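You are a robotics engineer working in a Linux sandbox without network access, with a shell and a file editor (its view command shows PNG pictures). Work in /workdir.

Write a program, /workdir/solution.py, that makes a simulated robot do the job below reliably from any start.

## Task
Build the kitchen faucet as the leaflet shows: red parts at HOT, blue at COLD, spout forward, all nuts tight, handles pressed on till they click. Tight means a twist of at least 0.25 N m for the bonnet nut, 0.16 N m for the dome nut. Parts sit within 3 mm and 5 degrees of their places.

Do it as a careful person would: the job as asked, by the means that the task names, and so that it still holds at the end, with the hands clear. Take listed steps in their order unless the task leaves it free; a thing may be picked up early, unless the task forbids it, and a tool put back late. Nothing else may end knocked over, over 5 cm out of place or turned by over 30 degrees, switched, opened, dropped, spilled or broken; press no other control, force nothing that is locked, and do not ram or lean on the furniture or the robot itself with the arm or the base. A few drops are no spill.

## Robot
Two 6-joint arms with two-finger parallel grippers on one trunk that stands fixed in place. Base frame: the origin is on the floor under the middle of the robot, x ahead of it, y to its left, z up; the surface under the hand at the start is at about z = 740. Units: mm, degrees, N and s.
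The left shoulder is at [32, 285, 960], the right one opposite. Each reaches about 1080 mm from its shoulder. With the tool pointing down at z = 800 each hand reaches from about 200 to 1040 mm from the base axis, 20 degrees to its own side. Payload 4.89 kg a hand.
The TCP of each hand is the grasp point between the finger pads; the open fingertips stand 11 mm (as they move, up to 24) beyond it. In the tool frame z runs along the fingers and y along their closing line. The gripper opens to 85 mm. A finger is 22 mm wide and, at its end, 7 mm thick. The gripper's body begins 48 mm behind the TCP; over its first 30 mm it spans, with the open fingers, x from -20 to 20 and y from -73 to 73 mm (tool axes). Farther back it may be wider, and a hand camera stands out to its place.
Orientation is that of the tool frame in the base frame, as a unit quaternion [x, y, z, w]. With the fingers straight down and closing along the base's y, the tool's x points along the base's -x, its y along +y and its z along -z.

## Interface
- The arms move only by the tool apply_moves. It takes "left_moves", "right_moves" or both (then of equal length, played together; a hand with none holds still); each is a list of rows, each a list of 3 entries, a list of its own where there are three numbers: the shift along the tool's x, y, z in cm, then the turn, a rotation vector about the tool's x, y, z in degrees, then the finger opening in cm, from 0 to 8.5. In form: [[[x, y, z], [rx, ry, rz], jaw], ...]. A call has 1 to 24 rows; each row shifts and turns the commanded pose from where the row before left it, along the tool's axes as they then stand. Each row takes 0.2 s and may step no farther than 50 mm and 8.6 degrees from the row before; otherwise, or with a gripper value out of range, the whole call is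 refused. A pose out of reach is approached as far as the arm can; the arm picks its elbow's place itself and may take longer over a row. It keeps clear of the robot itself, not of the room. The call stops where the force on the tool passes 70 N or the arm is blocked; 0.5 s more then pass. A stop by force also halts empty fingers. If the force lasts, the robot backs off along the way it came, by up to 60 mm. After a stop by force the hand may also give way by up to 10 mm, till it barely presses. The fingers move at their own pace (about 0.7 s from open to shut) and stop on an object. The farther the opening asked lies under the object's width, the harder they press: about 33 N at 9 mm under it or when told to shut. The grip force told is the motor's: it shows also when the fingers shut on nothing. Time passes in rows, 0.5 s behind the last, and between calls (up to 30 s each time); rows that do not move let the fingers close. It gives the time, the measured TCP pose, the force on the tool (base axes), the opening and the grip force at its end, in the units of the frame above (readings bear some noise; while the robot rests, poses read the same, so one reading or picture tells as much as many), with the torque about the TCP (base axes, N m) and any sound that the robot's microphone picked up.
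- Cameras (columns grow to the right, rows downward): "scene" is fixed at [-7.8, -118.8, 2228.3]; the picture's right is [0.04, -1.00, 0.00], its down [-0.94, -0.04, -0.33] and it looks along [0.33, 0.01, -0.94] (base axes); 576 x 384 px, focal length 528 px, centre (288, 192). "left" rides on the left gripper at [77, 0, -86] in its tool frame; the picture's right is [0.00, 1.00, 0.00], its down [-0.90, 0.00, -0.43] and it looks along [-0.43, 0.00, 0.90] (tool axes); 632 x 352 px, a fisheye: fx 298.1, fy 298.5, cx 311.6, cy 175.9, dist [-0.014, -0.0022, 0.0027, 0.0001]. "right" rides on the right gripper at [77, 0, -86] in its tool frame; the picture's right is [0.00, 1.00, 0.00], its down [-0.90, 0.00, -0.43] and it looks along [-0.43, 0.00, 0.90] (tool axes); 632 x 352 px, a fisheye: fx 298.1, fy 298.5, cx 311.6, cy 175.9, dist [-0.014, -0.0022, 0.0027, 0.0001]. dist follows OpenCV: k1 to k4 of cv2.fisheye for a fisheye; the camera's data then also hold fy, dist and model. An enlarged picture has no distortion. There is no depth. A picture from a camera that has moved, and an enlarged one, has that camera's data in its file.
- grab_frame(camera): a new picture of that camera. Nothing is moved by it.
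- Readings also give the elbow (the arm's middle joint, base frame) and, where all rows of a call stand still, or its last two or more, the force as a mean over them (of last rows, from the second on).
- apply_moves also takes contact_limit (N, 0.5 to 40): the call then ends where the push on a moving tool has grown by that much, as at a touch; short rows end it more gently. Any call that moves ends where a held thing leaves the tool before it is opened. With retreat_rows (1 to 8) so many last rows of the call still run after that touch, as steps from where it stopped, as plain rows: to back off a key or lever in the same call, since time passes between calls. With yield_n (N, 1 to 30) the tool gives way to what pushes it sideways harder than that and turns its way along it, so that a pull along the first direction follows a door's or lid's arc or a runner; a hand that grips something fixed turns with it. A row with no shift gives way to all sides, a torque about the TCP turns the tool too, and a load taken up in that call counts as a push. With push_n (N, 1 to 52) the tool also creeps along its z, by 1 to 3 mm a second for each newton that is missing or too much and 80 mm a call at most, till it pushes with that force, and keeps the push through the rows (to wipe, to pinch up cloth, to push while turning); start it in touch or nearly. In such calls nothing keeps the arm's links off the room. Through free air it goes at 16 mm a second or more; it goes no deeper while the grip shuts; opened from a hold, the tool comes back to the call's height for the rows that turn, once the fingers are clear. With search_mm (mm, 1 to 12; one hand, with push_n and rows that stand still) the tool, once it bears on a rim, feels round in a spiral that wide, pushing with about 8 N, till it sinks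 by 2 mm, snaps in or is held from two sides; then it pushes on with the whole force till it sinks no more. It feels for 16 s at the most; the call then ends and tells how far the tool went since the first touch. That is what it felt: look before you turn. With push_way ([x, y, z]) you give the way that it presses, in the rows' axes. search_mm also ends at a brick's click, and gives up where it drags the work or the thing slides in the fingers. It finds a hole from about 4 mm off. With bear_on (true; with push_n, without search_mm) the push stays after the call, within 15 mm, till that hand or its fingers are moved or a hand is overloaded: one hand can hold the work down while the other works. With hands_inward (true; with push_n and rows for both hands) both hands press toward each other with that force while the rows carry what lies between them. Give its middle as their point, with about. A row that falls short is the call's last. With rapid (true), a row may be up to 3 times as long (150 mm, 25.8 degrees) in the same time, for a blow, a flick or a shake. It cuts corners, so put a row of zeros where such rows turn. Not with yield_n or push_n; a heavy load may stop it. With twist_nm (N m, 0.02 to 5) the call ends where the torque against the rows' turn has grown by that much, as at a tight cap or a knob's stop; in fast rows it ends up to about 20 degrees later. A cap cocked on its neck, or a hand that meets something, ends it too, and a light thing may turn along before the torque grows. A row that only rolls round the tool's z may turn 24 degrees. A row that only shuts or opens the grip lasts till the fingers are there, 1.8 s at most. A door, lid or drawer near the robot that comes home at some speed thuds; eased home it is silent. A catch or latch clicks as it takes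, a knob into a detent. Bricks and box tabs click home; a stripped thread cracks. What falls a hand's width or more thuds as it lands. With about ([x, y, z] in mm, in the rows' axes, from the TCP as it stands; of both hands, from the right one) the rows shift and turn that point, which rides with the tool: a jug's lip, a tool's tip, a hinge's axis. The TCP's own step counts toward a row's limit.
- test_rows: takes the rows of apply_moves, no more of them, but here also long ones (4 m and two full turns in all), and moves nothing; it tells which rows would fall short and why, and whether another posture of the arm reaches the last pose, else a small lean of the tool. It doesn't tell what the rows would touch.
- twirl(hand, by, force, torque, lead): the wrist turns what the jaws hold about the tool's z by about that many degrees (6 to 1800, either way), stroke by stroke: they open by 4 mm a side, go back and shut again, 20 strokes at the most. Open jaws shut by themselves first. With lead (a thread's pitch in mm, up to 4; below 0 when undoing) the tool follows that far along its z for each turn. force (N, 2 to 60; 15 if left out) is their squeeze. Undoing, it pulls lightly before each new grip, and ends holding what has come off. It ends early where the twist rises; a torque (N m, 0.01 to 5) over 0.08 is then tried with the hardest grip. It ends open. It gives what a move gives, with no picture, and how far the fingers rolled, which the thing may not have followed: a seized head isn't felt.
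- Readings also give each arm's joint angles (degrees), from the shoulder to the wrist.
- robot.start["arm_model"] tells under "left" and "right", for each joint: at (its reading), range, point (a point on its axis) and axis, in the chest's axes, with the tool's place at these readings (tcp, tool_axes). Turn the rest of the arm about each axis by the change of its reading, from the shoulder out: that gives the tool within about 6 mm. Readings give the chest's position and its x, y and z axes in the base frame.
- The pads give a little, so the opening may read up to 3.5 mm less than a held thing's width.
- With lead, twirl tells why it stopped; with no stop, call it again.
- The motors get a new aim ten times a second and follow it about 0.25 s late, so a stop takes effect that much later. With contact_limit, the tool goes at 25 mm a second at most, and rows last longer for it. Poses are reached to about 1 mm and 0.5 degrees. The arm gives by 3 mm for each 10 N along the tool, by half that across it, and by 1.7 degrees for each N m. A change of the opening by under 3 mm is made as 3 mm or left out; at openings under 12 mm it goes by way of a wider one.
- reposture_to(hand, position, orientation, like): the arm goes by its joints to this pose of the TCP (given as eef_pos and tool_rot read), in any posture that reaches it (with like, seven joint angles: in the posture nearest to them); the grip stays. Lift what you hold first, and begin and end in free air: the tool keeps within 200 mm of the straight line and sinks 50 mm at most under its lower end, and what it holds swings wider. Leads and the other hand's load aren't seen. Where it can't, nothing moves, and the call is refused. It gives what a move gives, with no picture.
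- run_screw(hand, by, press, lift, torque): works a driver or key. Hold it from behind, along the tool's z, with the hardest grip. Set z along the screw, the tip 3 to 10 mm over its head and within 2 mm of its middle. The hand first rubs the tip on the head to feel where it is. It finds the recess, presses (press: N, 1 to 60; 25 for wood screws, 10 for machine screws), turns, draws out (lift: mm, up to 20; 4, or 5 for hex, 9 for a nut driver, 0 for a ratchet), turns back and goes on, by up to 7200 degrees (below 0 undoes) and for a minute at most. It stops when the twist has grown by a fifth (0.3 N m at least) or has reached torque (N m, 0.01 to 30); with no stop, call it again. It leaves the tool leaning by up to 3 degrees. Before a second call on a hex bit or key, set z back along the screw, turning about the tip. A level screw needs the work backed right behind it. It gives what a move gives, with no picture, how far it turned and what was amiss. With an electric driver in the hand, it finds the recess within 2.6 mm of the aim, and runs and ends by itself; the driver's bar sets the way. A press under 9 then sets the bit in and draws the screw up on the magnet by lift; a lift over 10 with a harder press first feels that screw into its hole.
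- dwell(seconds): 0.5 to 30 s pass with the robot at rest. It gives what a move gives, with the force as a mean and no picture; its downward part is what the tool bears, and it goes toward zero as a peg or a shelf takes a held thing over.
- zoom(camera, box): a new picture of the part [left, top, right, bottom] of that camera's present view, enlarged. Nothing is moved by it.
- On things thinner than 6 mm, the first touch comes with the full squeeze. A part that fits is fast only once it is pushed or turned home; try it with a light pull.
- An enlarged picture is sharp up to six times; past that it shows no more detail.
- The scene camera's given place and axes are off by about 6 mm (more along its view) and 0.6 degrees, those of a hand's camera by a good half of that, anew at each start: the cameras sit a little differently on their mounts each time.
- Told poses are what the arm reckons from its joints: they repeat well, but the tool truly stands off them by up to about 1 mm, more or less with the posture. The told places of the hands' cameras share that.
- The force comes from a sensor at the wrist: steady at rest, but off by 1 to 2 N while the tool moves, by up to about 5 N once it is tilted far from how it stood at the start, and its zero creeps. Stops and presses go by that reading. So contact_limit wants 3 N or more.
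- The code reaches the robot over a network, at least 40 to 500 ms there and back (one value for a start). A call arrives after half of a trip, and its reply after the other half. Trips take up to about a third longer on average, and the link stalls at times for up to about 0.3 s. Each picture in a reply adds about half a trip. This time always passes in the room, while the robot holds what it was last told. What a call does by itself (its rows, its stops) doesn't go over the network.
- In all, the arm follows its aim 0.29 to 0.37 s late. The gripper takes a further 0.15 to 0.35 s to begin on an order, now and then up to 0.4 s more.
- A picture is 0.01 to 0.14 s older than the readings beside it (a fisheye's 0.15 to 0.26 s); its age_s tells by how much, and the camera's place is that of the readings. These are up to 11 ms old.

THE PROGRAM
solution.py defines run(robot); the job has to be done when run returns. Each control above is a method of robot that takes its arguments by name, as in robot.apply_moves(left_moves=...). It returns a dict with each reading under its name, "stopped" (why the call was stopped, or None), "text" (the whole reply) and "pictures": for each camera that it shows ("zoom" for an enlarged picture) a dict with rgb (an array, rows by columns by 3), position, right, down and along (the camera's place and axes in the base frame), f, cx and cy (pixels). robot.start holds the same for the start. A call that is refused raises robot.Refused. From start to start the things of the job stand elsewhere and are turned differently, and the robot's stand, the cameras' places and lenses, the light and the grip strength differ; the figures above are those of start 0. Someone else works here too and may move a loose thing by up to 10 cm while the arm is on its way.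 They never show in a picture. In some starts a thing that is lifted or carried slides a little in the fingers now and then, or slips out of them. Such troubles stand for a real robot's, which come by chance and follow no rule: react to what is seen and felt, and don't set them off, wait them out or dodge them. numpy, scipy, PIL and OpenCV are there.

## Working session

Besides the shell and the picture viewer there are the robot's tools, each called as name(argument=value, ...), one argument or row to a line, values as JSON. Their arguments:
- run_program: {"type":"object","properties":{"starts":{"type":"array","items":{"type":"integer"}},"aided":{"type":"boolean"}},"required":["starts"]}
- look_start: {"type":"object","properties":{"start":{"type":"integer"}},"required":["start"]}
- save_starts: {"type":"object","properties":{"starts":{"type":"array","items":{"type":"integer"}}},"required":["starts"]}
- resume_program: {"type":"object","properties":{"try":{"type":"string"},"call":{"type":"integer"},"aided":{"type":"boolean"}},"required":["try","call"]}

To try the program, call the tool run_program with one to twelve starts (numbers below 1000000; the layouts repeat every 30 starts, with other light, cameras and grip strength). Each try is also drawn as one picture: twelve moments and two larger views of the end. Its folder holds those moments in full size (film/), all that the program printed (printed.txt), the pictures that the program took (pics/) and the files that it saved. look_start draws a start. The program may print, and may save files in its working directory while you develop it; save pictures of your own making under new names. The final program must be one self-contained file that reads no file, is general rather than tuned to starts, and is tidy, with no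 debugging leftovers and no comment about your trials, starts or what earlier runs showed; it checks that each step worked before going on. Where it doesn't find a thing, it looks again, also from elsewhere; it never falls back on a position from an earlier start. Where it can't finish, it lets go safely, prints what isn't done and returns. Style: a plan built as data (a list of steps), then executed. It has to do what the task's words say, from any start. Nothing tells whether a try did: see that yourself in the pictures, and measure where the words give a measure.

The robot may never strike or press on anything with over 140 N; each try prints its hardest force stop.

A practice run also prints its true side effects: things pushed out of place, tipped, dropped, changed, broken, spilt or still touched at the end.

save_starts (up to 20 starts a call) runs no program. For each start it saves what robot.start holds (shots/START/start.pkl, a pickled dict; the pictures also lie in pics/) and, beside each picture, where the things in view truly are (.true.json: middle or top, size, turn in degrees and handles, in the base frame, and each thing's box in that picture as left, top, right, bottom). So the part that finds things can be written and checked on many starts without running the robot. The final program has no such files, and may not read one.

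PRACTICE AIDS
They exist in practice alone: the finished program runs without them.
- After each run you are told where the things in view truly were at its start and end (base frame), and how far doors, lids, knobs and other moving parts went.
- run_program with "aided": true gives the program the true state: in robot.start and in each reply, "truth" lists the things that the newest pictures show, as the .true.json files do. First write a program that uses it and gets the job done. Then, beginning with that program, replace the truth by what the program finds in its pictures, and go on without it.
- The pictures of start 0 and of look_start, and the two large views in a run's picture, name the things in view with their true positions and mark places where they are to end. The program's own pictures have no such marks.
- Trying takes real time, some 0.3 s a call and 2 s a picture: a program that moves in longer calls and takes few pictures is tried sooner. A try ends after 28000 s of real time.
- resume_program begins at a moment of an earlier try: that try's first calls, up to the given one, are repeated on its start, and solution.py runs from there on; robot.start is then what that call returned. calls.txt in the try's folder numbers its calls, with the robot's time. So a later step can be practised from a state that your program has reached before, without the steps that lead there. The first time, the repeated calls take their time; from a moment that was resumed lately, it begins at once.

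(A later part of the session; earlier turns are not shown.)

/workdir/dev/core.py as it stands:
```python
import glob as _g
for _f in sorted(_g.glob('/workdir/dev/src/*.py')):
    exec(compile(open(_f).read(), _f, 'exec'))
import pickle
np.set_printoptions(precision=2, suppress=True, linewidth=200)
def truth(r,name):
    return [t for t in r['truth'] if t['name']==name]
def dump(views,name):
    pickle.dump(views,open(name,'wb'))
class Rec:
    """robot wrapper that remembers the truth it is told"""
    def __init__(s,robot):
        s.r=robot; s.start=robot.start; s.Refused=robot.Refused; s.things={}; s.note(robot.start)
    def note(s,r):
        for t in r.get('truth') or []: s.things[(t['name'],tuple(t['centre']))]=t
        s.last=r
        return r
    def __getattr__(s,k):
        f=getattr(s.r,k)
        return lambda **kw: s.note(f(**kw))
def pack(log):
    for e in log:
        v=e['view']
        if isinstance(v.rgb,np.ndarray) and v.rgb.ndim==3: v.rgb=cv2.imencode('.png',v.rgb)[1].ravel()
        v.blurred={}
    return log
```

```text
start 36: the program ran to its end; ended at 687 s after 410 calls; force stops 0; side effects: none; picture: runs/018_start36/film.png
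truly, at the start (base frame, mm): faucet body middle [735.0, 8.0, 789.0], turned -103.0 degrees; seat washer middle [529.0, -228.0, 743.0], turned -119.0 degrees; hot cartridge middle [842.0, -244.0, 763.0], turned -159.0 degrees; valve cover middle [710.0, 394.0, 758.0], turned 119.0 degrees; seat washer middle [752.0, -247.0, 743.0], turned -22.0 degrees; cold cartridge middle [544.0, 192.0, 763.0], turned -95.0 degrees; valve cover middle [766.0, -488.0, 758.0], turned 77.0 degrees; slip ring middle [555.0, 3.0, 757.0], turned -87.0 degrees; swing spout middle [859.0, -312.0, 755.0], turned 168.0 degrees; slip ring middle [559.0, -67.0, 757.0], turned -87.0 degrees; bonnet nut middle [701.0, 225.0, 747.0], turned -77.0 degrees; hot handle middle [606.0, -382.0, 753.0], turned -112.0 degrees; bonnet nut middle [603.0, -285.0, 747.0], turned -125.0 degrees; cold handle middle [602.0, 320.0, 753.0], turned -86.0 degrees; dome nut middle [777.0, 321.0, 751.0], turned -24.0 degrees; spout rest middle [805.0, -379.0, 763.0], turned -83.0 degrees
truly, at the end (base frame, mm): faucet body middle [735.0, 8.0, 789.0], turned -103.0 degrees; seat washer middle [758.0, 106.0, 797.0], turned -101.0 degrees; hot cartridge middle [842.0, -244.0, 763.0], turned -159.0 degrees; valve cover middle [710.0, 394.0, 758.0], turned 119.0 degrees; seat washer middle [752.0, -247.0, 743.0], turned -22.0 degrees; cold cartridge middle [544.0, 192.0, 763.0], turned -95.0 degrees; valve cover middle [766.0, -488.0, 758.0], turned 77.0 degrees; slip ring middle [555.0, 3.0, 757.0], turned -87.0 degrees; swing spout middle [859.0, -312.0, 755.0], turned 168.0 degrees; slip ring middle [559.0, -67.0, 757.0], turned -87.0 degrees; bonnet nut middle [701.0, 225.0, 747.0], turned -77.0 degrees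; hot handle middle [606.0, -382.0, 753.0], turned -112.0 degrees; bonnet nut middle [603.0, -285.0, 747.0], turned -125.0 degrees; cold handle middle [602.0, 320.0, 753.0], turned -86.0 degrees; dome nut middle [777.0, 321.0, 751.0], turned -24.0 degrees
 
[512s c297]   NO OPTION of 2032 
mount the seat washer at COLD: no hand gets to the seat washer
[572s c339]   chart body[734.   8.]1.21 board[558. -32.]0.85 rest[ 804. -378.]0.92 leaflet[916. -16.]1.10 | swing_spout[ 775. -332.]0.73 hot_handle[ 606. -382.]1.17 cold_handle[602. 320.]1.18 hot_cartridge[ 838. -242.]1.29 cold_cartridge[542. 190.]0.75 bonnet_nut[ 602. -284.]0.97 bonnet_nut[702. 224.]0.96 slip_ring[558. -66.]1.00 slip_ring[554.   2.]1.00 valve_cover[710. 394.]1.09 valve_cover[ 764. -486.]1.00 dome_nut[776. 320.]1.00 seat_washer[ 752. -246.]1.09 
[586s c345]    fit [716.2 -94.3 792.8] tilt 6.8 m 0.45 v102,103 
[586s c345]    search [697.3 -94.  807.1] tilt 74.9 m 0.73 
[586s c345]   sits False true [752.0, -247.0, 743.0] tilt 0 
[592s c351]    fit [695.9 -93.2 808.9] tilt 73.5 m 0.69 v104,105 
[592s c351]   inspect true [752.0, -247.0, 743.0] tilt 0 
[592s c351]   NO OPTION of 2072 
mount the seat washer at COLD: no hand gets to the seat washer
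[651s c393]   chart body[734.   8.]1.20 board[558. -32.]0.86 rest[ 804. -378.]0.90 leaflet[916. -16.]1.13 | swing_spout[ 778. -335.]0.76 hot_handle[ 606. -382.]1.15 cold_handle[602. 320.]1.15 hot_cartridge[ 836. -242.]1.32 cold_cartridge[542. 192.]0.73 bonnet_nut[702. 224.]0.98 bonnet_nut[ 604. -284.]0.97 slip_ring[558. -66.]0.99 slip_ring[554.   2.]0.98 valve_cover[ 764. -486.]1.03 valve_cover[710. 396.]1.02 dome_nut[776. 320.]1.00 seat_washer[ 752. -246.]1.06 
[668s c399]    fit [715.9 -94.4 793.1] tilt 7.8 m 0.48 v118,119 
[668s c399]    search [697.4 -92.  804.3] tilt 75.2 m 0.67 
[668s c399]   sits False true [752.0, -247.0, 743.0] tilt 0 
[675s c405]    fit [695.1 -93.2 800.9] tilt 74.5 m 0.75 v120,121 
[675s c405]   inspect true [752.0, -247.0, 743.0] tilt 0 
[675s c405]   NO OPTION of 2032 
mount the seat washer at COLD: no hand gets to the seat washer
Not done: mount the seat washer at COLD; mount the hot cartridge at HOT; mount the cold cartridge at COLD; mount the bonnet nut at HOT; tighten the bonnet nut at HOT; mount the bonnet nut at COLD; tighten the bonnet nut at COLD; mount the valve cover at HOT; mount the valve cover at COLD; mount the hot handle at HOT; press the hot handle at HOT; mount the cold handle at COLD; press the cold handle at COLD; mount the slip ring at POST; clear the way for the spout; mount the swing spout at POST; mount the slip ring at POST; mount the dome nut at POST; tighten the dome nut at POST; aim the spout forward
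[687s c410] end; real 1340 cpu 147 pictures 122

start 37: the program ran to its end; ended at 1680 s after 920 calls; force stops 0; side effects: none; picture: runs/018_start37/film.png
truly, at the start (base frame, mm): faucet body middle [499.0, 100.0, 789.0], turned -88.0 degrees; seat washer middle [299.0, 220.0, 748.0], turned -11.0 degrees; hot cartridge middle [226.0, -80.0, 763.0], turned -169.0 degrees; valve cover middle [639.0, 313.0, 758.0], turned -176.0 degrees; seat washer middle [366.0, 125.0, 747.0], turned 65.0 degrees; cold cartridge middle [314.0, 318.0, 763.0], turned 169.0 degrees; valve cover middle [537.0, -129.0, 758.0], turned 92.0 degrees; slip ring middle [326.0, 123.0, 757.0], turned -89.0 degrees; swing spout middle [527.0, -283.0, 783.0], turned 143.0 degrees; slip ring middle [328.0, 53.0, 757.0], turned -89.0 degrees; bonnet nut middle [402.0, 329.0, 747.0], turned 52.0 degrees; hot handle middle [327.0, -96.0, 753.0], turned -173.0 degrees; bonnet nut middle [400.0, -109.0, 747.0], turned 49.0 degrees; cold handle middle [319.0, 414.0, 753.0], turned 6.0 degrees; dome nut middle [388.0, 526.0, 751.0], turned -58.0 degrees; spout rest middle [503.0, -218.0, 763.0], turned -80.0 degrees
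truly, at the end (base frame, mm): faucet body middle [499.0, 100.0, 789.0], turned -87.0 degrees; seat washer middle [504.0, 0.0, 797.0], turned -60.0 degrees; hot cartridge middle [494.0, 200.0, 823.0], turned -123.0 degrees; valve cover middle [495.0, 200.0, 808.0], turned 171.0 degrees; seat washer middle [495.0, 200.0, 797.0], turned 81.0 degrees; cold cartridge middle [503.0, 0.0, 823.0], turned 128.0 degrees; valve cover middle [504.0, 1.0, 808.0], turned 141.0 degrees; slip ring middle [332.0, -149.0, 742.0], turned -60.0 degrees; swing spout middle [527.0, -283.0, 783.0], turned 143.0 degrees; slip ring middle [499.0, 101.0, 792.0], turned -101.0 degrees; bonnet nut middle [494.0, 200.0, 812.0], turned 23.0 degrees; hot handle middle [494.0, 200.0, 845.0], turned -156.0 degrees; bonnet nut middle [503.0, 0.0, 812.0], turned 59.0 degrees; cold handle middle [503.0, 0.0, 845.0], turned -77.0 degrees; dome nut middle [388.0, 526.0, 751.0], turned -58.0 degrees
 False true [499.0, 101.0, 792.0] tilt 0 
[1428s c766]    fit [ 336.6 -116.9  739.3] tilt 0.0 m 0.84 v211,212 
[1428s c766]   inspect true [336.0, -117.0, 742.0] tilt 0 
[1436s c770]   straddle right [ 336.6 -116.9  739.1] tilt 0.0 m 0.86 tool [ 336.6 -116.8  764.2] yaw 15 tilt 0 jaw 50 v213 
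[1439s c772]   grasp open 35.3 held [ 0.2  0.1 25. ] m 0.77 slant 0 able ['left', 'right'] 
mount the slip ring at POST: the POST seat is not seen where it was
[1462s c785]   set down [ 329.4 -141.7  740. ] tilt 0.0 m 0.00 tool tilt 0 yaw 40 
[1517s c825]   chart body[500.  98.]1.07 board[328.  88.]0.90 rest[ 502. -218.]0.88 leaflet[642.  -8.]1.07 | swing_spout[ 478. -342.]0.74 slip_ring[ 330. -142.]1.00 dome_nut[388. 526.]0.98 
[1533s c831]    fit [499.1 100.7 789. ] tilt 4.3 m 0.50 v228,229 
[1533s c831]    search [499.1 100.7 789.1] tilt 4.4 m 0.49 
[1533s c831]   sits False true [499.0, 101.0, 792.0] tilt 0 
[1543s c837]    fit [ 329.6 -141.9  739.2] tilt 0.0 m 0.86 v230,231 
[1543s c837]   inspect true [329.0, -142.0, 742.0] tilt 0 
[1552s c841]   straddle right [ 329.6 -141.9  739.4] tilt 0.0 m 0.86 tool [ 329.8 -142.5  763.9] yaw 15 tilt 0 jaw 50 v232 
[1554s c843]   grasp open 35.3 held [-0.1  0.2 24.8] m 0.79 slant 0 able ['left', 'right'] 
mount the slip ring at POST: the POST seat is not seen where it was
[1577s c856]   set down [ 330.6 -143.4  740. ] tilt 0.0 m 0.00 tool tilt 0 yaw 20 
[1633s c896]   chart body[498. 100.]1.09 board[328.  88.]0.91 rest[ 504. -216.]0.81 leaflet[642.  -6.]1.01 | swing_spout[ 482. -343.]0.79 slip_ring[ 330. -142.]1.00 dome_nut[386. 526.]0.99 
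[1648s c902]    fit [499.1 100.9 789.6] tilt 0.0 m 0.51 v247,248 
[1648s c902]    search [499.1 100.9 789.6] tilt 0.0 m 0.50 
[1648s c902]   sits False true [499.0, 101.0, 792.0] tilt 0 
[1658s c908]    fit [ 330.6 -143.6  739.7] tilt 0.0 m 0.83 v249,250 
[1658s c908]   inspect true [330.0, -144.0, 742.0] tilt 0 
[1666s c912]   straddle right [ 330.5 -143.5  739.7] tilt 0.0 m 0.85 tool [ 330.2 -143.2  764.8] yaw 15 tilt 0 jaw 50 v251 
[1668s c913]    stop: apply_moves stopped in row 1 (right hand): the held thing left the tool; the commanded pose is now the measured one
mount the slip ring at POST: the fingers do not hold the slip ring
Not done: mount the slip ring at POST; clear the way for the spout; mount the swing spout at POST; mount the slip ring at POST; mount the dome nut at POST; tighten the dome nut at POST; aim the spout forward
[1680s c920] end; real 2435 cpu 195 pictures 252

start 38: the program ran to its end; ended at 3610 s after 2180 calls; force stops 1, the hardest at 70 N; side effects: none; picture: runs/018_start38/film.png
truly, at the start (base frame, mm): faucet body middle [706.0, 15.0, 789.0], turned -86.0 degrees; seat washer middle [543.0, 40.0, 743.0], turned 179.0 degrees; hot cartridge middle [532.0, -413.0, 763.0], turned 48.0 degrees; valve cover middle [776.0, 293.0, 758.0], turned 171.0 degrees; seat washer middle [513.0, -152.0, 749.0], turned -81.0 degrees; cold cartridge middle [611.0, 217.0, 763.0], turned 32.0 degrees; valve cover middle [667.0, -209.0, 758.0], turned -63.0 degrees; slip ring middle [457.0, -20.0, 757.0], turned -81.0 degrees; swing spout middle [774.0, -403.0, 772.0], turned -99.0 degrees; slip ring middle [469.0, -89.0, 757.0], turned -81.0 degrees; bonnet nut middle [572.0, 125.0, 747.0], turned 31.0 degrees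; hot handle middle [451.0, -242.0, 753.0], turned -91.0 degrees; bonnet nut middle [548.0, -260.0, 747.0], turned -147.0 degrees; cold handle middle [565.0, 322.0, 753.0], turned 135.0 degrees; dome nut middle [789.0, 404.0, 751.0], turned 5.0 degrees; spout rest middle [719.0, -382.0, 763.0], turned -73.0 degrees
truly, at the end (base frame, mm): faucet body middle [706.0, 15.0, 789.0], turned -86.0 degrees; seat washer middle [699.0, 114.0, 797.0], turned 166.0 degrees; hot cartridge middle [699.0, 114.0, 823.0], turned 97.0 degrees; valve cover middle [698.0, 115.0, 808.0], turned 62.0 degrees; seat washer middle [713.0, -85.0, 797.0], turned -73.0 degrees; cold cartridge middle [714.0, -85.0, 823.0], turned 6.0 degrees; valve cover middle [714.0, -85.0, 808.0], turned -59.0 degrees; slip ring middle [706.0, 14.0, 792.0], turned -97.0 degrees; swing spout middle [561.0, 258.0, 766.0], turned -90.0 degrees; slip ring middle [469.0, -89.0, 757.0], turned -81.0 degrees; bonnet nut middle [699.0, 114.0, 812.0], turned -64.0 degrees; hot handle middle [699.0, 114.0, 845.0], turned -85.0 degrees; bonnet nut middle [714.0, -85.0, 812.0], turned -139.0 degrees; cold handle middle [714.0, -85.0, 845.0], turned 100.0 degrees; dome nut middle [789.0, 404.0, 751.0], turned 5.0 degrees
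1  19.5 832.9] 
[3321s c2007]    watch [702.1  21.  835. ] tilt 0.5 m 0.80 held [57.2 -0.9 33.9] v502 
[3324s c2009]   lower STUCK [702.   20.7 834. ] 
[3327s c2012]    watch [700.6  20.3 835.7] tilt 0.8 m 0.71 held [56.1 -1.3 32.8] v503 
[3329s c2014]    watch [704.1  19.5 835.3] tilt 3.4 m 0.78 held [57.9 -0.8 32.3] v504 
[3332s c2016]    watch [700.9  20.3 834. ] tilt 2.2 m 0.71 held [57.  -1.5 32.8] v505 
[3336s c2019]   lower STUCK [702.1  19.  832.2] 
[3340s c2022]    watch [702.2  22.2 836.8] tilt 2.3 m 0.66 held [55.9 -2.1 30.7] v506 
[3342s c2024]    watch [704.   20.  834.7] tilt 3.8 m 0.71 held [57.1 -0.5 32.6] v507 
[3344s c2026]    watch [703.  23. 837.] tilt 2.9 m 0.71 held [57.1 -2.3 30.2] v508 
[3349s c2029]   lower STUCK [703.2  21.1 827. ] 
mount the swing spout at POST: the swing spout has slid in the fingers
[3368s c2040]   set down [ 502.8 -452.4  752.1] tilt 10.8 m 0.71 tool tilt 11 yaw 100 
[3427s c2081]   chart body[706.  16.]1.11 board[462. -52.]0.84 rest[ 718. -382.]0.90 leaflet[866.  26.]1.09 | swing_spout[ 502. -454.]0.72 slip_ring[468. -88.]1.00 dome_nut[786. 406.]0.99 
[3444s c2087]    swing [702.9  14.7 792. ] tilt 2.8 m 0.15 off 31.9 v522,523 
[3444s c2087]   sits False true [482.0, -374.0, 766.0] tilt 12 
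[3454s c2093]    fit [ 500.8 -457.9  741.4] tilt 13.8 m 0.44 v524,525 
[3454s c2093]   inspect true [482.0, -374.0, 766.0] tilt 12 
[3466s c2098]   straddle right [ 501.1 -457.9  740.5] tilt 13.6 m 0.15 tool [ 487.4 -391.1  768.3] yaw 102 tilt 14 jaw 32 v526 
[3468s c2100]   grasp open 18.0 held [60.  -0.8 43.2] m 0.63 slant 1 able ['left', 'right'] 
mount the swing spout at POST: the POST seat is not seen where it was
[3491s c2113]   set down [647.  257.8 749.8] tilt 11.1 m 0.63 tool tilt 11 yaw -180 
[3549s c2154]   chart body[706.  16.]1.08 board[462. -52.]0.82 rest[ 718. -382.]0.90 leaflet[864.  26.]1.11 | swing_spout[644. 259.]0.75 slip_ring[468. -88.]0.95 dome_nut[788. 406.]0.99 
[3563s c2160]    swing [703.4  14.8 794.7] tilt 4.1 m 0.18 off 46.9 v541,542 
[3563s c2160]   sits False true [561.0, 258.0, 766.0] tilt 12 
[3579s c2168]    fit [645.7 259.1 741.7] tilt 10.0 m 0.59 v543,544 
[3579s c2168]   inspect true [561.0, 258.0, 766.0] tilt 12 
mount the swing spout at POST: the swing spout is no longer where it was seen
Not done: mount the swing spout at POST; mount the slip ring at POST; mount the dome nut at POST; tighten the dome nut at POST; aim the spout forward
[3610s c2180] end; real 5057 cpu 335 pictures 546

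start 39: the program ran to its end; ended at 722 s after 409 calls; force stops 0; side effects: none; picture: runs/018_start39/film.png
truly, at the start (base frame, mm): faucet body middle [474.0, 16.0, 789.0], turned -92.0 degrees; seat washer middle [490.0, 333.0, 743.0], turned -170.0 degrees; hot cartridge middle [345.0, -60.0, 763.0], turned -168.0 degrees; valve cover middle [535.0, 243.0, 758.0], turned -124.0 degrees; seat washer middle [481.0, -187.0, 743.0], turned 8.0 degrees; cold cartridge middle [299.0, 374.0, 763.0], turned -105.0 degrees; valve cover middle [545.0, -279.0, 758.0], turned 65.0 degrees; slip ring middle [270.0, 142.0, 757.0], turned -90.0 degrees; swing spout middle [406.0, -370.0, 755.0], turned 137.0 degrees; slip ring middle [269.0, 72.0, 757.0], turned -90.0 degrees; bonnet nut middle [407.0, 289.0, 747.0], turned -112.0 degrees; hot handle middle [289.0, -245.0, 753.0], turned -83.0 degrees; bonnet nut middle [394.0, -217.0, 747.0], turned 150.0 degrees; cold handle middle [251.0, 309.0, 753.0], turned -119.0 degrees; dome nut middle [342.0, 454.0, 751.0], turned 163.0 degrees; leaflet middle [730.0, 72.0, 873.0], turned -86.0 degrees
truly, at the end (base frame, mm): faucet body middle [474.0, 16.0, 789.0], turned -92.0 degrees; seat washer middle [479.0, 116.0, 797.0], turned 153.0 degrees; hot cartridge middle [345.0, -60.0, 763.0], turned -168.0 degrees; valve cover middle [535.0, 243.0, 758.0], turned -124.0 degrees; seat washer middle [484.0, -188.0, 743.0], turned 8.0 degrees; cold cartridge middle [299.0, 374.0, 763.0], turned -105.0 degrees; valve cover middle [545.0, -279.0, 758.0], turned 65.0 degrees; slip ring middle [270.0, 142.0, 757.0], turned -90.0 degrees; swing spout middle [406.0, -370.0, 755.0], turned 137.0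 degrees; slip ring middle [269.0, 72.0, 757.0], turned -90.0 degrees; bonnet nut middle [407.0, 289.0, 747.0], turned -112.0 degrees; hot handle middle [289.0, -245.0, 753.0], turned -83.0 degrees; bonnet nut middle [394.0, -217.0, 747.0], turned 150.0 degrees; cold handle middle [251.0, 309.0, 753.0], turned -119.0 degrees; dome nut middle [342.0, 454.0, 751.0], turned 163.0 degrees; spout rest middle [475.0, -410.0, 763.0], turned -80.0 degrees
 at COLD: no hand gets to the seat washer
[607s c338]   chart body[474.  16.]1.13 board[272. 106.]0.83 rest[ 476. -410.]0.89 leaflet[634.  64.]1.09 | swing_spout[ 491. -370.]0.76 hot_handle[ 290. -244.]1.17 cold_handle[254. 308.]1.19 hot_cartridge[344. -62.]1.20 cold_cartridge[300. 374.]0.77 bonnet_nut[ 394. -216.]0.97 bonnet_nut[408. 288.]0.97 slip_ring[270. 142.]1.00 slip_ring[270.  72.]0.99 valve_cover[536. 240.]1.02 valve_cover[ 544. -278.]1.00 dome_nut[342. 454.]0.99 seat_washer[ 484. -188.]1.08 
[621s c344]    fit [475.8 -81.6 793.7] tilt 4.9 m 0.65 v101,102 
[621s c344]    search [478.4 -77.9 803.4] tilt 63.6 m 0.74 
[621s c344]   sits False true [484.0, -188.0, 743.0] tilt 0 
[628s c350]    fit [478.5 -77.5 802.6] tilt 62.9 m 0.68 v103,104 
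[628s c350]   inspect true [484.0, -188.0, 743.0] tilt 0 
[628s c350]   NO OPTION of 2272 
mount the seat washer at COLD: no hand gets to the seat washer
[688s c392]   chart body[474.  16.]1.14 board[270. 106.]0.83 rest[ 476. -410.]0.89 leaflet[634.  64.]1.09 | swing_spout[ 490. -370.]0.76 hot_handle[ 290. -244.]1.19 cold_handle[254. 308.]1.18 hot_cartridge[342. -62.]1.24 cold_cartridge[300. 374.]0.81 bonnet_nut[408. 288.]0.98 bonnet_nut[ 394. -216.]0.97 slip_ring[270. 142.]1.00 slip_ring[270.  72.]1.00 valve_cover[536. 240.]1.02 valve_cover[ 544. -276.]1.01 dome_nut[342. 454.]0.99 seat_washer[ 484. -188.]1.05 
[702s c398]    fit [464.9 -84.3 795.6] tilt 0.0 m 0.66 v117,118 
[702s c398]    search [480.7 -84.1 802.6] tilt 61.8 m 0.74 
[702s c398]   sits False true [484.0, -188.0, 743.0] tilt 0 
[708s c404]    fit [480.4 -84.1 802.8] tilt 60.4 m 0.65 v119,120 
[708s c404]    search [475.1 -80.2 805.6] tilt 71.2 m 0.80 
[708s c404]   inspect true [484.0, -188.0, 743.0] tilt 0 
[708s c404]   NO OPTION of 2072 
mount the seat washer at COLD: no hand gets to the seat washer
Not done: mount the seat washer at COLD; mount the hot cartridge at HOT; mount the cold cartridge at COLD; mount the bonnet nut at HOT; tighten the bonnet nut at HOT; mount the bonnet nut at COLD; tighten the bonnet nut at COLD; mount the valve cover at HOT; mount the valve cover at COLD; mount the hot handle at HOT; press the hot handle at HOT; mount the cold handle at COLD; press the cold handle at COLD; mount the slip ring at POST; clear the way for the spout; mount the swing spout at POST; mount the slip ring at POST; mount the dome nut at POST; tighten the dome nut at POST; aim the spout forward
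[722s c409] end; real 1338 cpu 146 pictures 121

start 40: the program ran to its end; ended at 3734 s after 2197 calls; force stops 0; side effects: none; picture: runs/018_start40/film.png
truly, at the start (base frame, mm): faucet body middle [545.0, 16.0, 789.0], turned -92.0 degrees; seat washer middle [398.0, 130.0, 743.0], turned -114.0 degrees; hot cartridge middle [341.0, -407.0, 763.0], turned -41.0 degrees; valve cover middle [501.0, 460.0, 758.0], turned -96.0 degrees; seat washer middle [440.0, 251.0, 743.0], turned -133.0 degrees; cold cartridge middle [323.0, 385.0, 763.0], turned -156.0 degrees; valve cover middle [683.0, -225.0, 758.0], turned 103.0 degrees; slip ring middle [302.0, 151.0, 757.0], turned -89.0 degrees; swing spout middle [489.0, -300.0, 766.0], turned -10.0 degrees; slip ring middle [303.0, 81.0, 757.0], turned -89.0 degrees; bonnet nut middle [595.0, 267.0, 747.0], turned 70.0 degrees; hot handle middle [303.0, -204.0, 753.0], turned -99.0 degrees; bonnet nut middle [334.0, -88.0, 747.0], turned 95.0 degrees; cold handle middle [389.0, 321.0, 753.0], turned -51.0 degrees; dome nut middle [652.0, 359.0, 751.0], turned 143.0 degrees; spout rest middle [493.0, -336.0, 763.0], turned -96.0 degrees
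truly, at the end (base frame, mm): faucet body middle [545.0, 16.0, 789.0], turned -92.0 degrees; seat washer middle [548.0, 117.0, 797.0], turned -110.0 degrees; hot cartridge middle [548.0, 116.0, 823.0], turned 18.0 degrees; valve cover middle [549.0, 116.0, 808.0], turned -150.0 degrees; seat washer middle [542.0, -83.0, 797.0], turned -162.0 degrees; cold cartridge middle [541.0, -84.0, 823.0], turned 143.0 degrees; valve cover middle [542.0, -83.0, 808.0], turned 116.0 degrees; slip ring middle [545.0, 16.0, 827.0], turned -69.0 degrees; swing spout middle [465.0, 20.0, 829.0], turned -92.0 degrees; slip ring middle [546.0, 17.0, 792.0], turned -107.0 degrees; bonnet nut middle [548.0, 116.0, 812.0], turned 41.0 degrees; hot handle middle [548.0, 116.0, 845.0], turned -87.0 degrees; bonnet nut middle [541.0, -83.0, 812.0], turned 100.0 degrees; cold handle middle [541.0, -84.0, 845.0], turned -138.0 degrees; dome nut middle [468.0, 266.0, 751.0], turned -179.0 degrees; spout rest middle [493.0, -336.0, 763.0], turned -96.0 degrees
2.7 740. ] tilt 0.0 m 0.00 tool tilt 1 yaw -0 
[3581s c2100]   chart body[546.  16.]1.15 board[304. 114.]0.91 rest[ 494. -336.]0.87 leaflet[714.  52.]1.11 | dome_nut[450. 262.]0.99 
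[3593s c2106]    fit [545.5  16.1 825.8] tilt 7.5 m 0.42 v524,525 
[3593s c2106]    search [547.3  17.  812.2] tilt 8.2 m 0.81 
[3593s c2106]   sits False true [449.0, 263.0, 751.0] tilt 0 
[3608s c2113]    fit [450.4 262.1 740.1] tilt 0.0 m 0.89 v526,527 
[3608s c2113]   inspect true [449.0, 263.0, 751.0] tilt 0 
[3616s c2117]   straddle left [450.4 262.2 740.1] tilt 0.0 m 0.87 tool [449.4 263.1 766.8] yaw -15 tilt 0 jaw 50 v528 
[3618s c2119]   grasp open 35.9 held [-0.5 -0.  27. ] m 0.84 slant 0 able ['left', 'right'] 
[3626s c2124]   seat [550.4  22.5 790. ] yaw -32 v530 
[3629s c2126]    watch [550.5  22.5 841.3] tilt 0.1 m 0.90 held [-0.6 -0.  27. ] v531 
[3634s c2129]   lower STUCK [550.4  23.2 837.8] 
[3637s c2132]    watch [550.6  22.4 841. ] tilt 0.1 m 0.90 held [-0.6 -0.1 27. ] v532 
[3642s c2135]   lower STUCK [549.8  23.7 837.7] 
[3645s c2138]    watch [551.2  23.6 840.6] tilt 0.1 m 0.92 held [-0.6 -0.1 27. ] v533 
[3647s c2140]    watch [551.5  22.7 840.4] tilt 0.4 m 0.94 held [-0.6 -0.1 27. ] v534 
[3652s c2143]   lower STUCK [550.9  22.8 837.5] 
[3656s c2146]    watch [549.8  22.4 840.6] tilt 0.1 m 0.92 held [-0.6 -0.  27. ] v535 
[3661s c2149]   lower STUCK [549.5  23.2 837.6] 
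[3664s c2152]    watch [550.   22.8 840.7] tilt 0.5 m 0.90 held [-0.7 -0.  27. ] v536 
[3669s c2155]   lower STUCK [550.5  23.6 837.7] 
[3672s c2158]    watch [550.4  21.6 840.6] tilt 0.1 m 0.90 held [-0.7 -0.  27. ] v537 
[3677s c2161]   lower STUCK [550.2  22.1 837.8] 
[3680s c2164]    watch [551.7  23.5 840.4] tilt 0.1 m 0.90 held [-0.7 -0.  27. ] v538 
[3685s c2167]   lower STUCK [551.4  23.9 837.5] 
[3688s c2170]    watch [549.5  21.2 840.2] tilt 0.2 m 0.92 held [-0.7 -0.  27. ] v539 
[3694s c2173]   lower STUCK [548.8  22.6 837.6] 
[3697s c2176]    watch [551.1  22.1 840.2] tilt 0.2 m 0.90 held [-0.7 -0.  27. ] v540 
[3702s c2179]   lower STUCK [551.4  21.6 837.5] 
[3705s c2182]    watch [549.6  23.  840.4] tilt 0.2 m 0.87 held [-0.7  0.  27. ] v541 
[3710s c2185]   lower STUCK [548.6  24.3 837.4] 
mount the dome nut at POST: the dome nut does not go onto its seat
[3725s c2192]   set down [468.3 265.5 740. ] tilt 0.0 m 0.00 tool tilt 0 yaw -0 
Not done: mount the dome nut at POST; tighten the dome nut at POST; aim the spout forward
[3734s c2197] end; real 5145 cpu 338 pictures 542

start 41: the program did not end by itself; ended at 207 s after 147 calls; force stops 0; side effects: none; picture: runs/018_start41/film.png
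truly, at the start (base frame, mm): faucet body middle [527.0, -46.0, 789.0], turned -91.0 degrees; seat washer middle [311.0, -129.0, 758.0], turned 36.0 degrees; hot cartridge middle [375.0, -252.0, 763.0], turned -68.0 degrees; valve cover middle [581.0, 185.0, 758.0], turned -169.0 degrees; seat washer middle [403.0, -353.0, 743.0], turned -140.0 degrees; cold cartridge middle [339.0, 224.0, 763.0], turned -64.0 degrees; valve cover middle [492.0, -267.0, 758.0], turned 90.0 degrees; slip ring middle [299.0, -32.0, 757.0], turned -84.0 degrees; swing spout middle [456.0, -535.0, 768.0], turned -85.0 degrees; slip ring middle [307.0, -101.0, 757.0], turned -83.0 degrees; bonnet nut middle [401.0, 147.0, 747.0], turned 98.0 degrees; hot handle middle [293.0, -398.0, 753.0], turned 172.0 degrees; bonnet nut middle [424.0, -320.0, 747.0], turned -117.0 degrees; cold handle middle [421.0, 225.0, 753.0], turned 16.0 degrees; dome nut middle [456.0, 317.0, 751.0], turned -118.0 degrees; spout rest middle [529.0, -471.0, 763.0], turned -99.0 degrees
truly, at the end (base frame, mm): faucet body middle [527.0, -46.0, 789.0], turned -91.0 degrees; seat washer middle [530.0, 55.0, 797.0], turned 40.0 degrees; hot cartridge middle [375.0, -252.0, 763.0], turned -68.0 degrees; valve cover middle [581.0, 185.0, 758.0], turned -169.0 degrees; seat washer middle [525.0, -145.0, 797.0], turned -100.0 degrees; cold cartridge middle [339.0, 224.0, 763.0], turned -64.0 degrees; valve cover middle [492.0, -267.0, 758.0], turned 90.0 degrees; slip ring middle [299.0, -32.0, 757.0], turned -84.0 degrees; swing spout middle [456.0, -535.0, 768.0], turned -85.0 degrees; slip ring middle [307.0, -101.0, 757.0], turned -83.0 degrees; bonnet nut middle [401.0, 147.0, 747.0], turned 98.0 degrees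; hot handle middle [293.0, -398.0, 753.0], turned 172.0 degrees; bonnet nut middle [424.0, -320.0, 747.0], turned -117.0 degrees; cold handle middle [421.0, 225.0, 753.0], turned 16.0 degrees; dome nut middle [456.0, 317.0, 751.0], turned -118.0 degrees; leaflet middle [789.0, -90.0, 873.0], turned -89.0 degrees
dy[528. -44.]1.07 board[304. -66.]0.85 rest[ 530. -472.]0.88 leaflet[692. -90.]1.09 | swing_spout[ 540. -521.]0.63 hot_handle[ 296. -400.]1.11 cold_handle[424. 224.]1.07 hot_cartridge[ 374. -252.]1.26 cold_cartridge[340. 224.]0.71 bonnet_nut[ 424. -320.]0.99 bonnet_nut[404. 148.]0.95 slip_ring[ 308. -100.]0.98 slip_ring[300. -30.]0.96 valve_cover[ 492. -268.]1.00 valve_cover[582. 184.]0.97 dome_nut[458. 320.]0.96 seat_washer[ 404. -354.]0.98 seat_washer[ 312. -132.]0.89 
[47s c38] == calibrate the left camera
[92s c63]   mount [ 112. -403. -286.  -21.    9.  -28.] from 9 
[92s c63] == calibrate the right camera
[132s c89]   mount [-51.  60. 386.  -3.   3.   9.] from 9 
[132s c89] == chart the table
[132s c89]   chart body[528. -46.]1.08 board[304. -66.]0.85 rest[ 530. -470.]0.86 leaflet[692. -92.]1.12 | swing_spout[ 540. -521.]0.63 hot_handle[ 296. -398.]1.12 cold_handle[422. 222.]1.11 hot_cartridge[ 374. -250.]1.17 cold_cartridge[338. 222.]0.73 bonnet_nut[ 424. -320.]0.97 bonnet_nut[402. 146.]0.97 slip_ring[300. -32.]0.99 slip_ring[ 308. -100.]0.98 valve_cover[580. 182.]0.98 valve_cover[ 492. -266.]0.97 dome_nut[458. 316.]0.98 seat_washer[ 404. -354.]0.98 seat_washer[ 312. -132.]0.90 
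[132s c89] == mount the seat washer at HOT
[144s c95]    fit [ 311.5 -129.5  754.2] tilt 0.0 m 0.93 v30,31 
[144s c95]   inspect true [311.0, -129.0, 758.0] tilt 0 
[151s c99]   straddle right [ 311.3 -129.6  754.3] tilt 0.0 m 0.87 tool [ 311.3 -132.9  781.7] yaw -90 tilt 0 jaw 33 v32 
[152s c101]   grasp open 17.9 held [ 3.4  0.  27.5] m 0.93 slant 0 able ['left', 'right'] 
[159s c106]   seat [529.6  54.1 790. ] yaw -91 v34 
[162s c108]    watch [528.9  54.4 816.9] tilt 0.4 m 0.93 held [ 3.4 -0.2 27.5] v35 
[164s c110]   lower ok [529.7  54.7 811.3] 
[172s c118]   sits True true [530.0, 55.0, 797.0] tilt 0 
[172s c118] == mount the seat washer at COLD
[179s c124]    fit [ 403.5 -353.6  738.9] tilt 3.1 m 0.95 v38,39 
[179s c124]   inspect true [403.0, -353.0, 743.0] tilt 0 
[186s c128]   straddle right [ 403.6 -353.4  739.3] tilt 2.1 m 0.89 tool [ 400.3 -355.5  767.6] yaw -120 tilt 3 jaw 33 v40 
[187s c130]   grasp open 17.6 held [ 4.8  0.3 27.9] m 0.88 slant 2 able ['left', 'right'] 
[194s c135]   seat [ 525.9 -146.   790. ] yaw -91 v42 
[196s c137]    watch [ 525.2 -146.   817.1] tilt 0.1 m 0.89 held [ 4.9  0.3 27.9] v43 
[199s c139]   lower ok [ 525.5 -145.5  811.4] 
[207s c147]   sits True true [525.0, -145.0, 797.0] tilt 0 
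[207s c147] == mount the hot cartridge at HOT
```

```bash
cd /workdir && ls runs | grep 018; ls runs/018_start41 runs/018_start30 2>&1 | head -30; tail -5 runs/018_start41/printed.txt | cut -c1-300; tail -3 runs/018_start41/calls.txt | cut -c1-300; cat /sys/fs/cgroup/memory.events 2>/dev/null; cat /sys/fs/cgroup/memory.peak /sys/fs/cgroup/memory.max 2>/dev/null; free -m; dmesg 2>/dev/null | tail -5; df -h /workdir | tail -1; du -sh runs
```

```text
018_start30
018_start31
018_start32
018_start33
018_start34
018_start35
018_start36
018_start37
018_start38
018_start39
018_start40
018_start41
runs/018_start30:
pics
printed.txt
solution.py
states.pkl

runs/018_start41:
calls.txt
film
film.png
pics
printed.txt
solution.py
states.pkl
[194s c135]   seat [ 525.9 -146.   790. ] yaw -91 v42 
[196s c137]    watch [ 525.2 -146.   817.1] tilt 0.1 m 0.89 held [ 4.9  0.3 27.9] v43 
[199s c139]   lower ok [ 525.5 -145.5  811.4] 
[207s c147]   sits True true [525.0, -145.0, 797.0] tilt 0 
[207s c147] == mount the hot cartridge at HOT
145 204.9 s test_rows
146 206.9 s apply_moves
147 207.0 s zoom
               total        used        free      shared  buff/cache   available
Mem:            3984         366        3599          13         252        3618
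Swap:              0           0           0
/dev/vda        252G  4.0G   78G   5% /
2.5G	runs
```

```bash
cd /workdir && for s in 31 32 33 34 35 36 37 38 39 40; do echo "--- $s"; grep -v '^\[' runs/018_start$s/printed.txt | grep -v '^Not done' | cut -c1-140 | uniq -c; done
```

```text
--- 31
      6 mount the swing spout at POST: no hand gets to the swing spout
--- 32
      3 mount the seat washer at HOT: the fingers do not hold the seat washer
      1 mount the seat washer at HOT: the seat washer slipped out of the left hand
      2 mount the seat washer at HOT: the fingers do not hold the seat washer
--- 33
      4 mount the slip ring at POST: the slip ring does not go onto its seat
      1 mount the slip ring at POST: the slip ring does not sit right
      1 mount the slip ring at POST: the slip ring is no longer where it was seen
--- 34
      1 mount the hot handle at HOT: the hot handle does not go onto its seat
      1 mount the hot handle at HOT: the hot handle is not gripped straight
      1 mount the swing spout at POST: the swing spout does not go onto its seat
      1 mount the swing spout at POST: the right hand fell short
      1 mount the swing spout at POST: the swing spout does not go onto its seat
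      1 mount the swing spout at POST: the swing spout does not sit right
      1 mount the slip ring at POST: the slip ring slipped out of the left hand
      2 mount the slip ring at POST: the slip ring is no longer where it was seen
      1 mount the slip ring at POST: the fingers do not hold the slip ring
      2 mount the slip ring at POST: the slip ring is no longer where it was seen
--- 35
      1 mount the hot handle at HOT: the hot handle does not go onto its seat
      1 mount the cold handle at COLD: the cold handle does not go onto its seat
      4 mount the swing spout at POST: the POST seat is not seen where it was
      1 mount the swing spout at POST: the swing spout is no longer where it was seen
      1 mount the swing spout at POST: the POST seat is not seen where it was
--- 36
      1 mount the seat washer at COLD: the fingers do not hold the seat washer
      1 mount the seat washer at COLD: no hand gets to the seat washer
      1 mount the seat washer at COLD: the seat washer is no longer where it was seen
      3 mount the seat washer at COLD: no hand gets to the seat washer
--- 37
      1 mount the cold handle at COLD: the COLD seat is not seen where it was
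      1 mount the slip ring at POST: the fingers do not hold the slip ring
      1 mount the slip ring at POST: the slip ring does not sit right
      3 mount the slip ring at POST: the POST seat is not seen where it was
      1 mount the slip ring at POST: the fingers do not hold the slip ring
--- 38
      4 mount the seat washer at HOT: the fingers do not hold the seat washer
      1 mount the bonnet nut at HOT: the bonnet nut slipped out of the left hand
      4 mount the valve cover at HOT: the valve cover does not go onto its seat
      1 mount the hot handle at HOT: the HOT seat is not seen where it was
      1 mount the cold handle at COLD: the cold handle does not go onto its seat
      1 mount the swing spout at POST: the swing spout is no longer where it was seen
      1 mount the swing spout at POST: the POST seat is not seen where it was
      1 mount the swing spout at POST: the swing spout does not go onto its seat
      1 mount the swing spout at POST: the swing spout has slid in the fingers
      1 mount the swing spout at POST: the POST seat is not seen where it was
      1 mount the swing spout at POST: the swing spout is no longer where it was seen
--- 39
      1 mount the seat washer at COLD: the fingers do not hold the seat washer
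      5 mount the seat washer at COLD: no hand gets to the seat washer
--- 40
      1 mount the valve cover at HOT: the fingers are stopped short of the valve cover
      1 mount the cold handle at COLD: the cold handle does not go onto its seat
      5 mount the swing spout at POST: the POST seat is not seen where it was
      1 mount the slip ring at POST: the slip ring slipped out of the left hand
      1 mount the slip ring at POST: the POST seat is not seen where it was
      1 mount the slip ring at POST: the slip ring has slid in the fingers
      1 mount the slip ring at POST: the slip ring does not sit right
      6 mount the dome nut at POST: the dome nut does not go onto its seat
```

```bash
cd /workdir && grep -v ' chart body' runs/018_start32/printed.txt | cut -c1-200 | head -60
```

```text
[0s c0] == look over the table
[47s c38] == calibrate the left camera
[91s c63]   mount [ 369.  141. -998.    6.   25.  -41.] from 9 
[91s c63] == calibrate the right camera
[130s c88]   mount [-407.  145.  839.   10.   -4.    6.] from 9 
[130s c88] == chart the table
[130s c88] == mount the seat washer at HOT
[150s c96]    fit [337.8 175.  739.8] tilt 0.0 m 0.91 v30,31 
[150s c96]   inspect true [337.0, 176.0, 743.0] tilt 0 
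[158s c100]   straddle left [337.7 175.  739.9] tilt 0.0 m 0.93 tool [329.3 178.3 770.1] yaw -15 tilt 0 jaw 33 v32 
mount the seat washer at HOT: the fingers do not hold the seat washer
[229s c152]    fit [543.1 176.9 799.2] tilt 6.9 m 0.71 v45,46 
[229s c152]    search [548.9 160.9 803.9] tilt 62.0 m 0.82 
[229s c152]   sits False true [451.0, 328.0, 743.0] tilt 0 
[244s c158]    fit [337.6 175.6 740.3] tilt 0.0 m 0.98 v47,48 
[244s c158]   inspect true [337.0, 176.0, 743.0] tilt 0 (cpu 22)
[255s c162]   straddle left [337.6 175.6 740.5] tilt 0.0 m 0.98 tool [329.9 179.3 770.2] yaw -16 tilt 0 jaw 33 v49 
mount the seat washer at HOT: the fingers do not hold the seat washer
[388s c214]    fit [543.1 175.9 797.8] tilt 6.0 m 0.71 v62,63 
[388s c214]    search [550.1 168.  805.3] tilt 69.1 m 0.79 
[388s c214]   sits False true [451.0, 328.0, 743.0] tilt 0 
[399s c220]    fit [337.7 175.4 740.3] tilt 0.0 m 0.98 v64,65 
[399s c220]   inspect true [337.0, 177.0, 743.0] tilt 0 
[413s c224]   straddle left [337.7 175.5 740.3] tilt 0.0 m 0.98 tool [329.6 178.4 768.6] yaw -15 tilt 0 jaw 33 v66 
mount the seat washer at HOT: the fingers do not hold the seat washer
[538s c276]    fit [549.  162.1 793.7] tilt 3.1 m 0.70 v79,80 
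[538s c276]    search [551.3 163.7 805.2] tilt 61.1 m 0.78 
[538s c276]   sits False true [451.0, 328.0, 743.0] tilt 0 
[546s c282]    fit [337.8 175.5 740.5] tilt 0.0 m 0.98 v81,82 
[546s c282]   inspect true [337.0, 176.0, 743.0] tilt 0 
[556s c286]   straddle left [337.7 175.5 740.2] tilt 0.0 m 0.94 tool [328.7 178.5 768.9] yaw -15 tilt 0 jaw 33 v83 
[557s c287]    stop: apply_moves stopped in row 1 (left hand): the force on the tool passed its limit at 86 N (the readings are from after the stop); the commanded pose is now the measured one
[557s c288]   grasp open 18.7 held [-10.3  -0.6  26.5] m 0.86 slant 0 able ['left', 'right'] 
mount the seat washer at HOT: the seat washer slipped out of the left hand
[642s c341]    fit [541.3 175.9 799.7] tilt 7.5 m 0.71 v97,98 
[642s c341]    search [545.4 164.1 808.7] tilt 65.9 m 0.83 
[642s c341]   sits False true [377.0, 142.0, 758.0] tilt 0 
[650s c347]    fit [377.7 141.3 755.4] tilt 0.0 m 0.94 v99,100 
[650s c347]   inspect true [377.0, 142.0, 758.0] tilt 0 
[658s c351]   straddle left [377.7 141.4 755.3] tilt 0.0 m 0.95 tool [377.3 142.9 785.2] yaw -75 tilt 0 jaw 33 v101 
mount the seat washer at HOT: the fingers do not hold the seat washer
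[744s c403]    fit [549.1 162.7 793.8] tilt 3.1 m 0.75 v114,115 
[744s c403]    search [549.  161.  802.9] tilt 62.1 m 0.83 
[744s c403]   sits False true [378.0, 142.0, 758.0] tilt 0 
[752s c409]    fit [378.  141.4 755.5] tilt 0.0 m 0.95 v116,117 
[752s c409]   inspect true [378.0, 142.0, 758.0] tilt 0 
[760s c413]   straddle left [378.  141.5 755.2] tilt 0.0 m 0.96 tool [377.5 142.5 783.8] yaw -75 tilt 0 jaw 33 v118 
mount the seat washer at HOT: the fingers do not hold the seat washer
Not done: mount the seat washer at HOT; mount the seat washer at COLD; mount the hot cartridge at HOT; mount the cold cartridge at COLD; mount the bonnet nut at HOT; tighten the bonnet nut at HOT; mou
[774s c421] end; real 1350 cpu 131 pictures 119
```

```bash
cd /workdir && cat dev/lv.py | head -60; for s in 31 33 34 35 36 37 38 39 40 41; do echo "-- $s"; grep -E 'straddle|grasp open|do not hold|slipped|stop: app|heard' runs/018_start$s/printed.txt | head -8 | cut -c1-150 | awk '/straddle/{s=$0;next}{print}' | head -4; done
```

```text
import sys; sys.path.insert(0,'/workdir/dev')
from core import *
def tile(ims,out,cols,size,labels=None):
    T=[]
    for i,im in enumerate(ims):
        t=cv2.resize(np.ascontiguousarray(im),(size,int(size*im.shape[0]/im.shape[1])),interpolation=cv2.INTER_AREA)
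        if labels: cv2.putText(t,str(labels[i]),(3,12),0,0.42,(255,255,0),1)
        T.append(t)
    while len(T)%cols: T.append(T[0]*0)
    cv2.imwrite(out,np.vstack([np.hstack(T[i:i+cols]) for i in range(0,len(T),cols)])[...,::-1])
def load(path,M=None):
    log,th=pickle.load(open(path,'rb'))
    for e in log:
        e['view'].blurred={}
        if e['view'].rgb.ndim==1: e['view'].rgb=cv2.imdecode(e['view'].rgb,1)
        if M: e['view'].mount_at(M[e['hand']])
    return log,th
def overlay(view,shape,pose,im=None,col=(255,0,255),rad=1):
    im=view.rgb.copy() if im is None else im
    p,t=shape.edges(pose.local(view.place)); p=pose.apply(p); s=shown_in(view,p)
    for u in view.project(p[s]): cv2.circle(im,(int(u[0]*16),int(u[1]*16)),int(rad*16),col,-1,cv2.LINE_AA,4)
    return im
-- 31
[173s c102]   grasp open 17.7 held [ 0.5 -0.1 26.8] m 0.95 slant 0 able ['left', 'right'] 
[217s c132]   grasp open 17.7 held [ 0.  -0.  27.2] m 0.89 slant 0 able ['left', 'right'] 
[266s c161]   grasp open 13.6 held [ 0.  0. 45.] m 0.87 slant 0 able ['left', 'right'] 
[368s c194]   grasp open 13.9 held [ 0.  -0.2 44. ] m 0.92 slant 0 able ['left', 'right'] 
-- 33
[145s c101]   grasp open 18.5 held [ 7.9  0.3 28. ] m 0.96 slant 0 able ['left', 'right'] 
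[176s c130]   grasp open 18.5 held [ 0.6  0.2 26.3] m 1.00 slant 10 able ['left', 'right'] 
[215s c165]   grasp open 13.7 held [ 0.2  0.1 44.7] m 0.89 slant 0 able ['left', 'right'] 
[273s c196]   grasp open 13.7 held [ 1.3  0.1 44.9] m 0.92 slant 0 able ['left', 'right'] 
-- 34
[153s c101]   grasp open 18.2 held [ 8.3  0.1 28. ] m 0.90 slant 0 able ['left', 'right'] 
[187s c130]   grasp open 18.2 held [-8.2  0.3 27.4] m 1.00 slant 2 able ['left', 'right'] 
[236s c159]   grasp open 14.1 held [-0.6  0.2 44.8] m 0.87 slant 0 able ['left', 'right'] 
[330s c191]   grasp open 14.1 held [-0.   0.3 44.6] m 0.87 slant 0 able ['left', 'right'] 
-- 35
[166s c101]   grasp open 18.0 held [ 9.3  0.2 27.5] m 0.94 slant 30 able ['left', 'right'] 
[201s c121]   grasp open 18.0 held [ 7.6 -0.2 26.2] m 1.00 slant 9 able ['left', 'right'] 
[276s c175]   grasp open 18.4 held [ 4.3 -0.  27.9] m 0.99 slant 10 able ['left', 'right'] 
[370s c206]   grasp open 13.9 held [ 0.3 -0.1 44. ] m 0.90 slant 0 able ['left', 'right'] 
-- 36
[146s c100]   grasp open 18.5 held [-0.7  0.2 27.8] m 0.96 slant 0 able ['left', 'right'] 
mount the seat washer at COLD: the fingers do not hold the seat washer
-- 37
[154s c100]   grasp open 18.5 held [-0.5  0.4 27.7] m 0.96 slant 1 able ['left', 'right'] 
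[197s c131]   grasp open 18.0 held [-8.   0.1 26.3] m 1.00 slant 20 able ['left', 'right'] (cpu 28)
[230s c148]   grasp open 18.0 held [ 0.3  0.1 26.5] m 0.96 slant 0 able ['left', 'right'] 
[308s c177]   grasp open 13.9 held [-0.1  0.2 43.9] m 0.89 slant 0 able ['left', 'right'] 
-- 38
[144s c99]    stop: apply_moves stopped in row 1 (right hand): the held thing left the tool; the commanded pose is now the measured one
mount the seat washer at HOT: the fingers do not hold the seat washer
[225s c161]    stop: apply_moves stopped in row 1 (right hand): the force on the tool passed its limit at 70 N (the readings are from after the stop);
mount the seat washer at HOT: the fingers do not hold the seat washer
-- 39
[156s c103]   grasp open 18.1 held [-0.5  0.1 26.7] m 0.96 slant 0 able ['left', 'right'] 
mount the seat washer at COLD: the fingers do not hold the seat washer
-- 40
[149s c101]   grasp open 17.6 held [-0.   0.3 28. ] m 0.88 slant 0 able ['left', 'right'] 
[188s c132]   grasp open 17.6 held [ 0.2 -0.  26.9] m 0.90 slant 0 able ['left', 'right'] 
[247s c163]   grasp open 14.1 held [ 0.8  0.1 45.5] m 0.87 slant 0 able ['left', 'right'] 
[338s c195]   grasp open 13.7 held [-3.8 -0.  43.7] m 0.90 slant 10 able ['left', 'right'] 
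-- 41
[152s c101]   grasp open 17.9 held [ 3.4  0.  27.5] m 0.93 slant 0 able ['left', 'right'] 
[187s c130]   grasp open 17.6 held [ 4.8  0.3 27.9] m 0.88 slant 2 able ['left', 'right'] 
```

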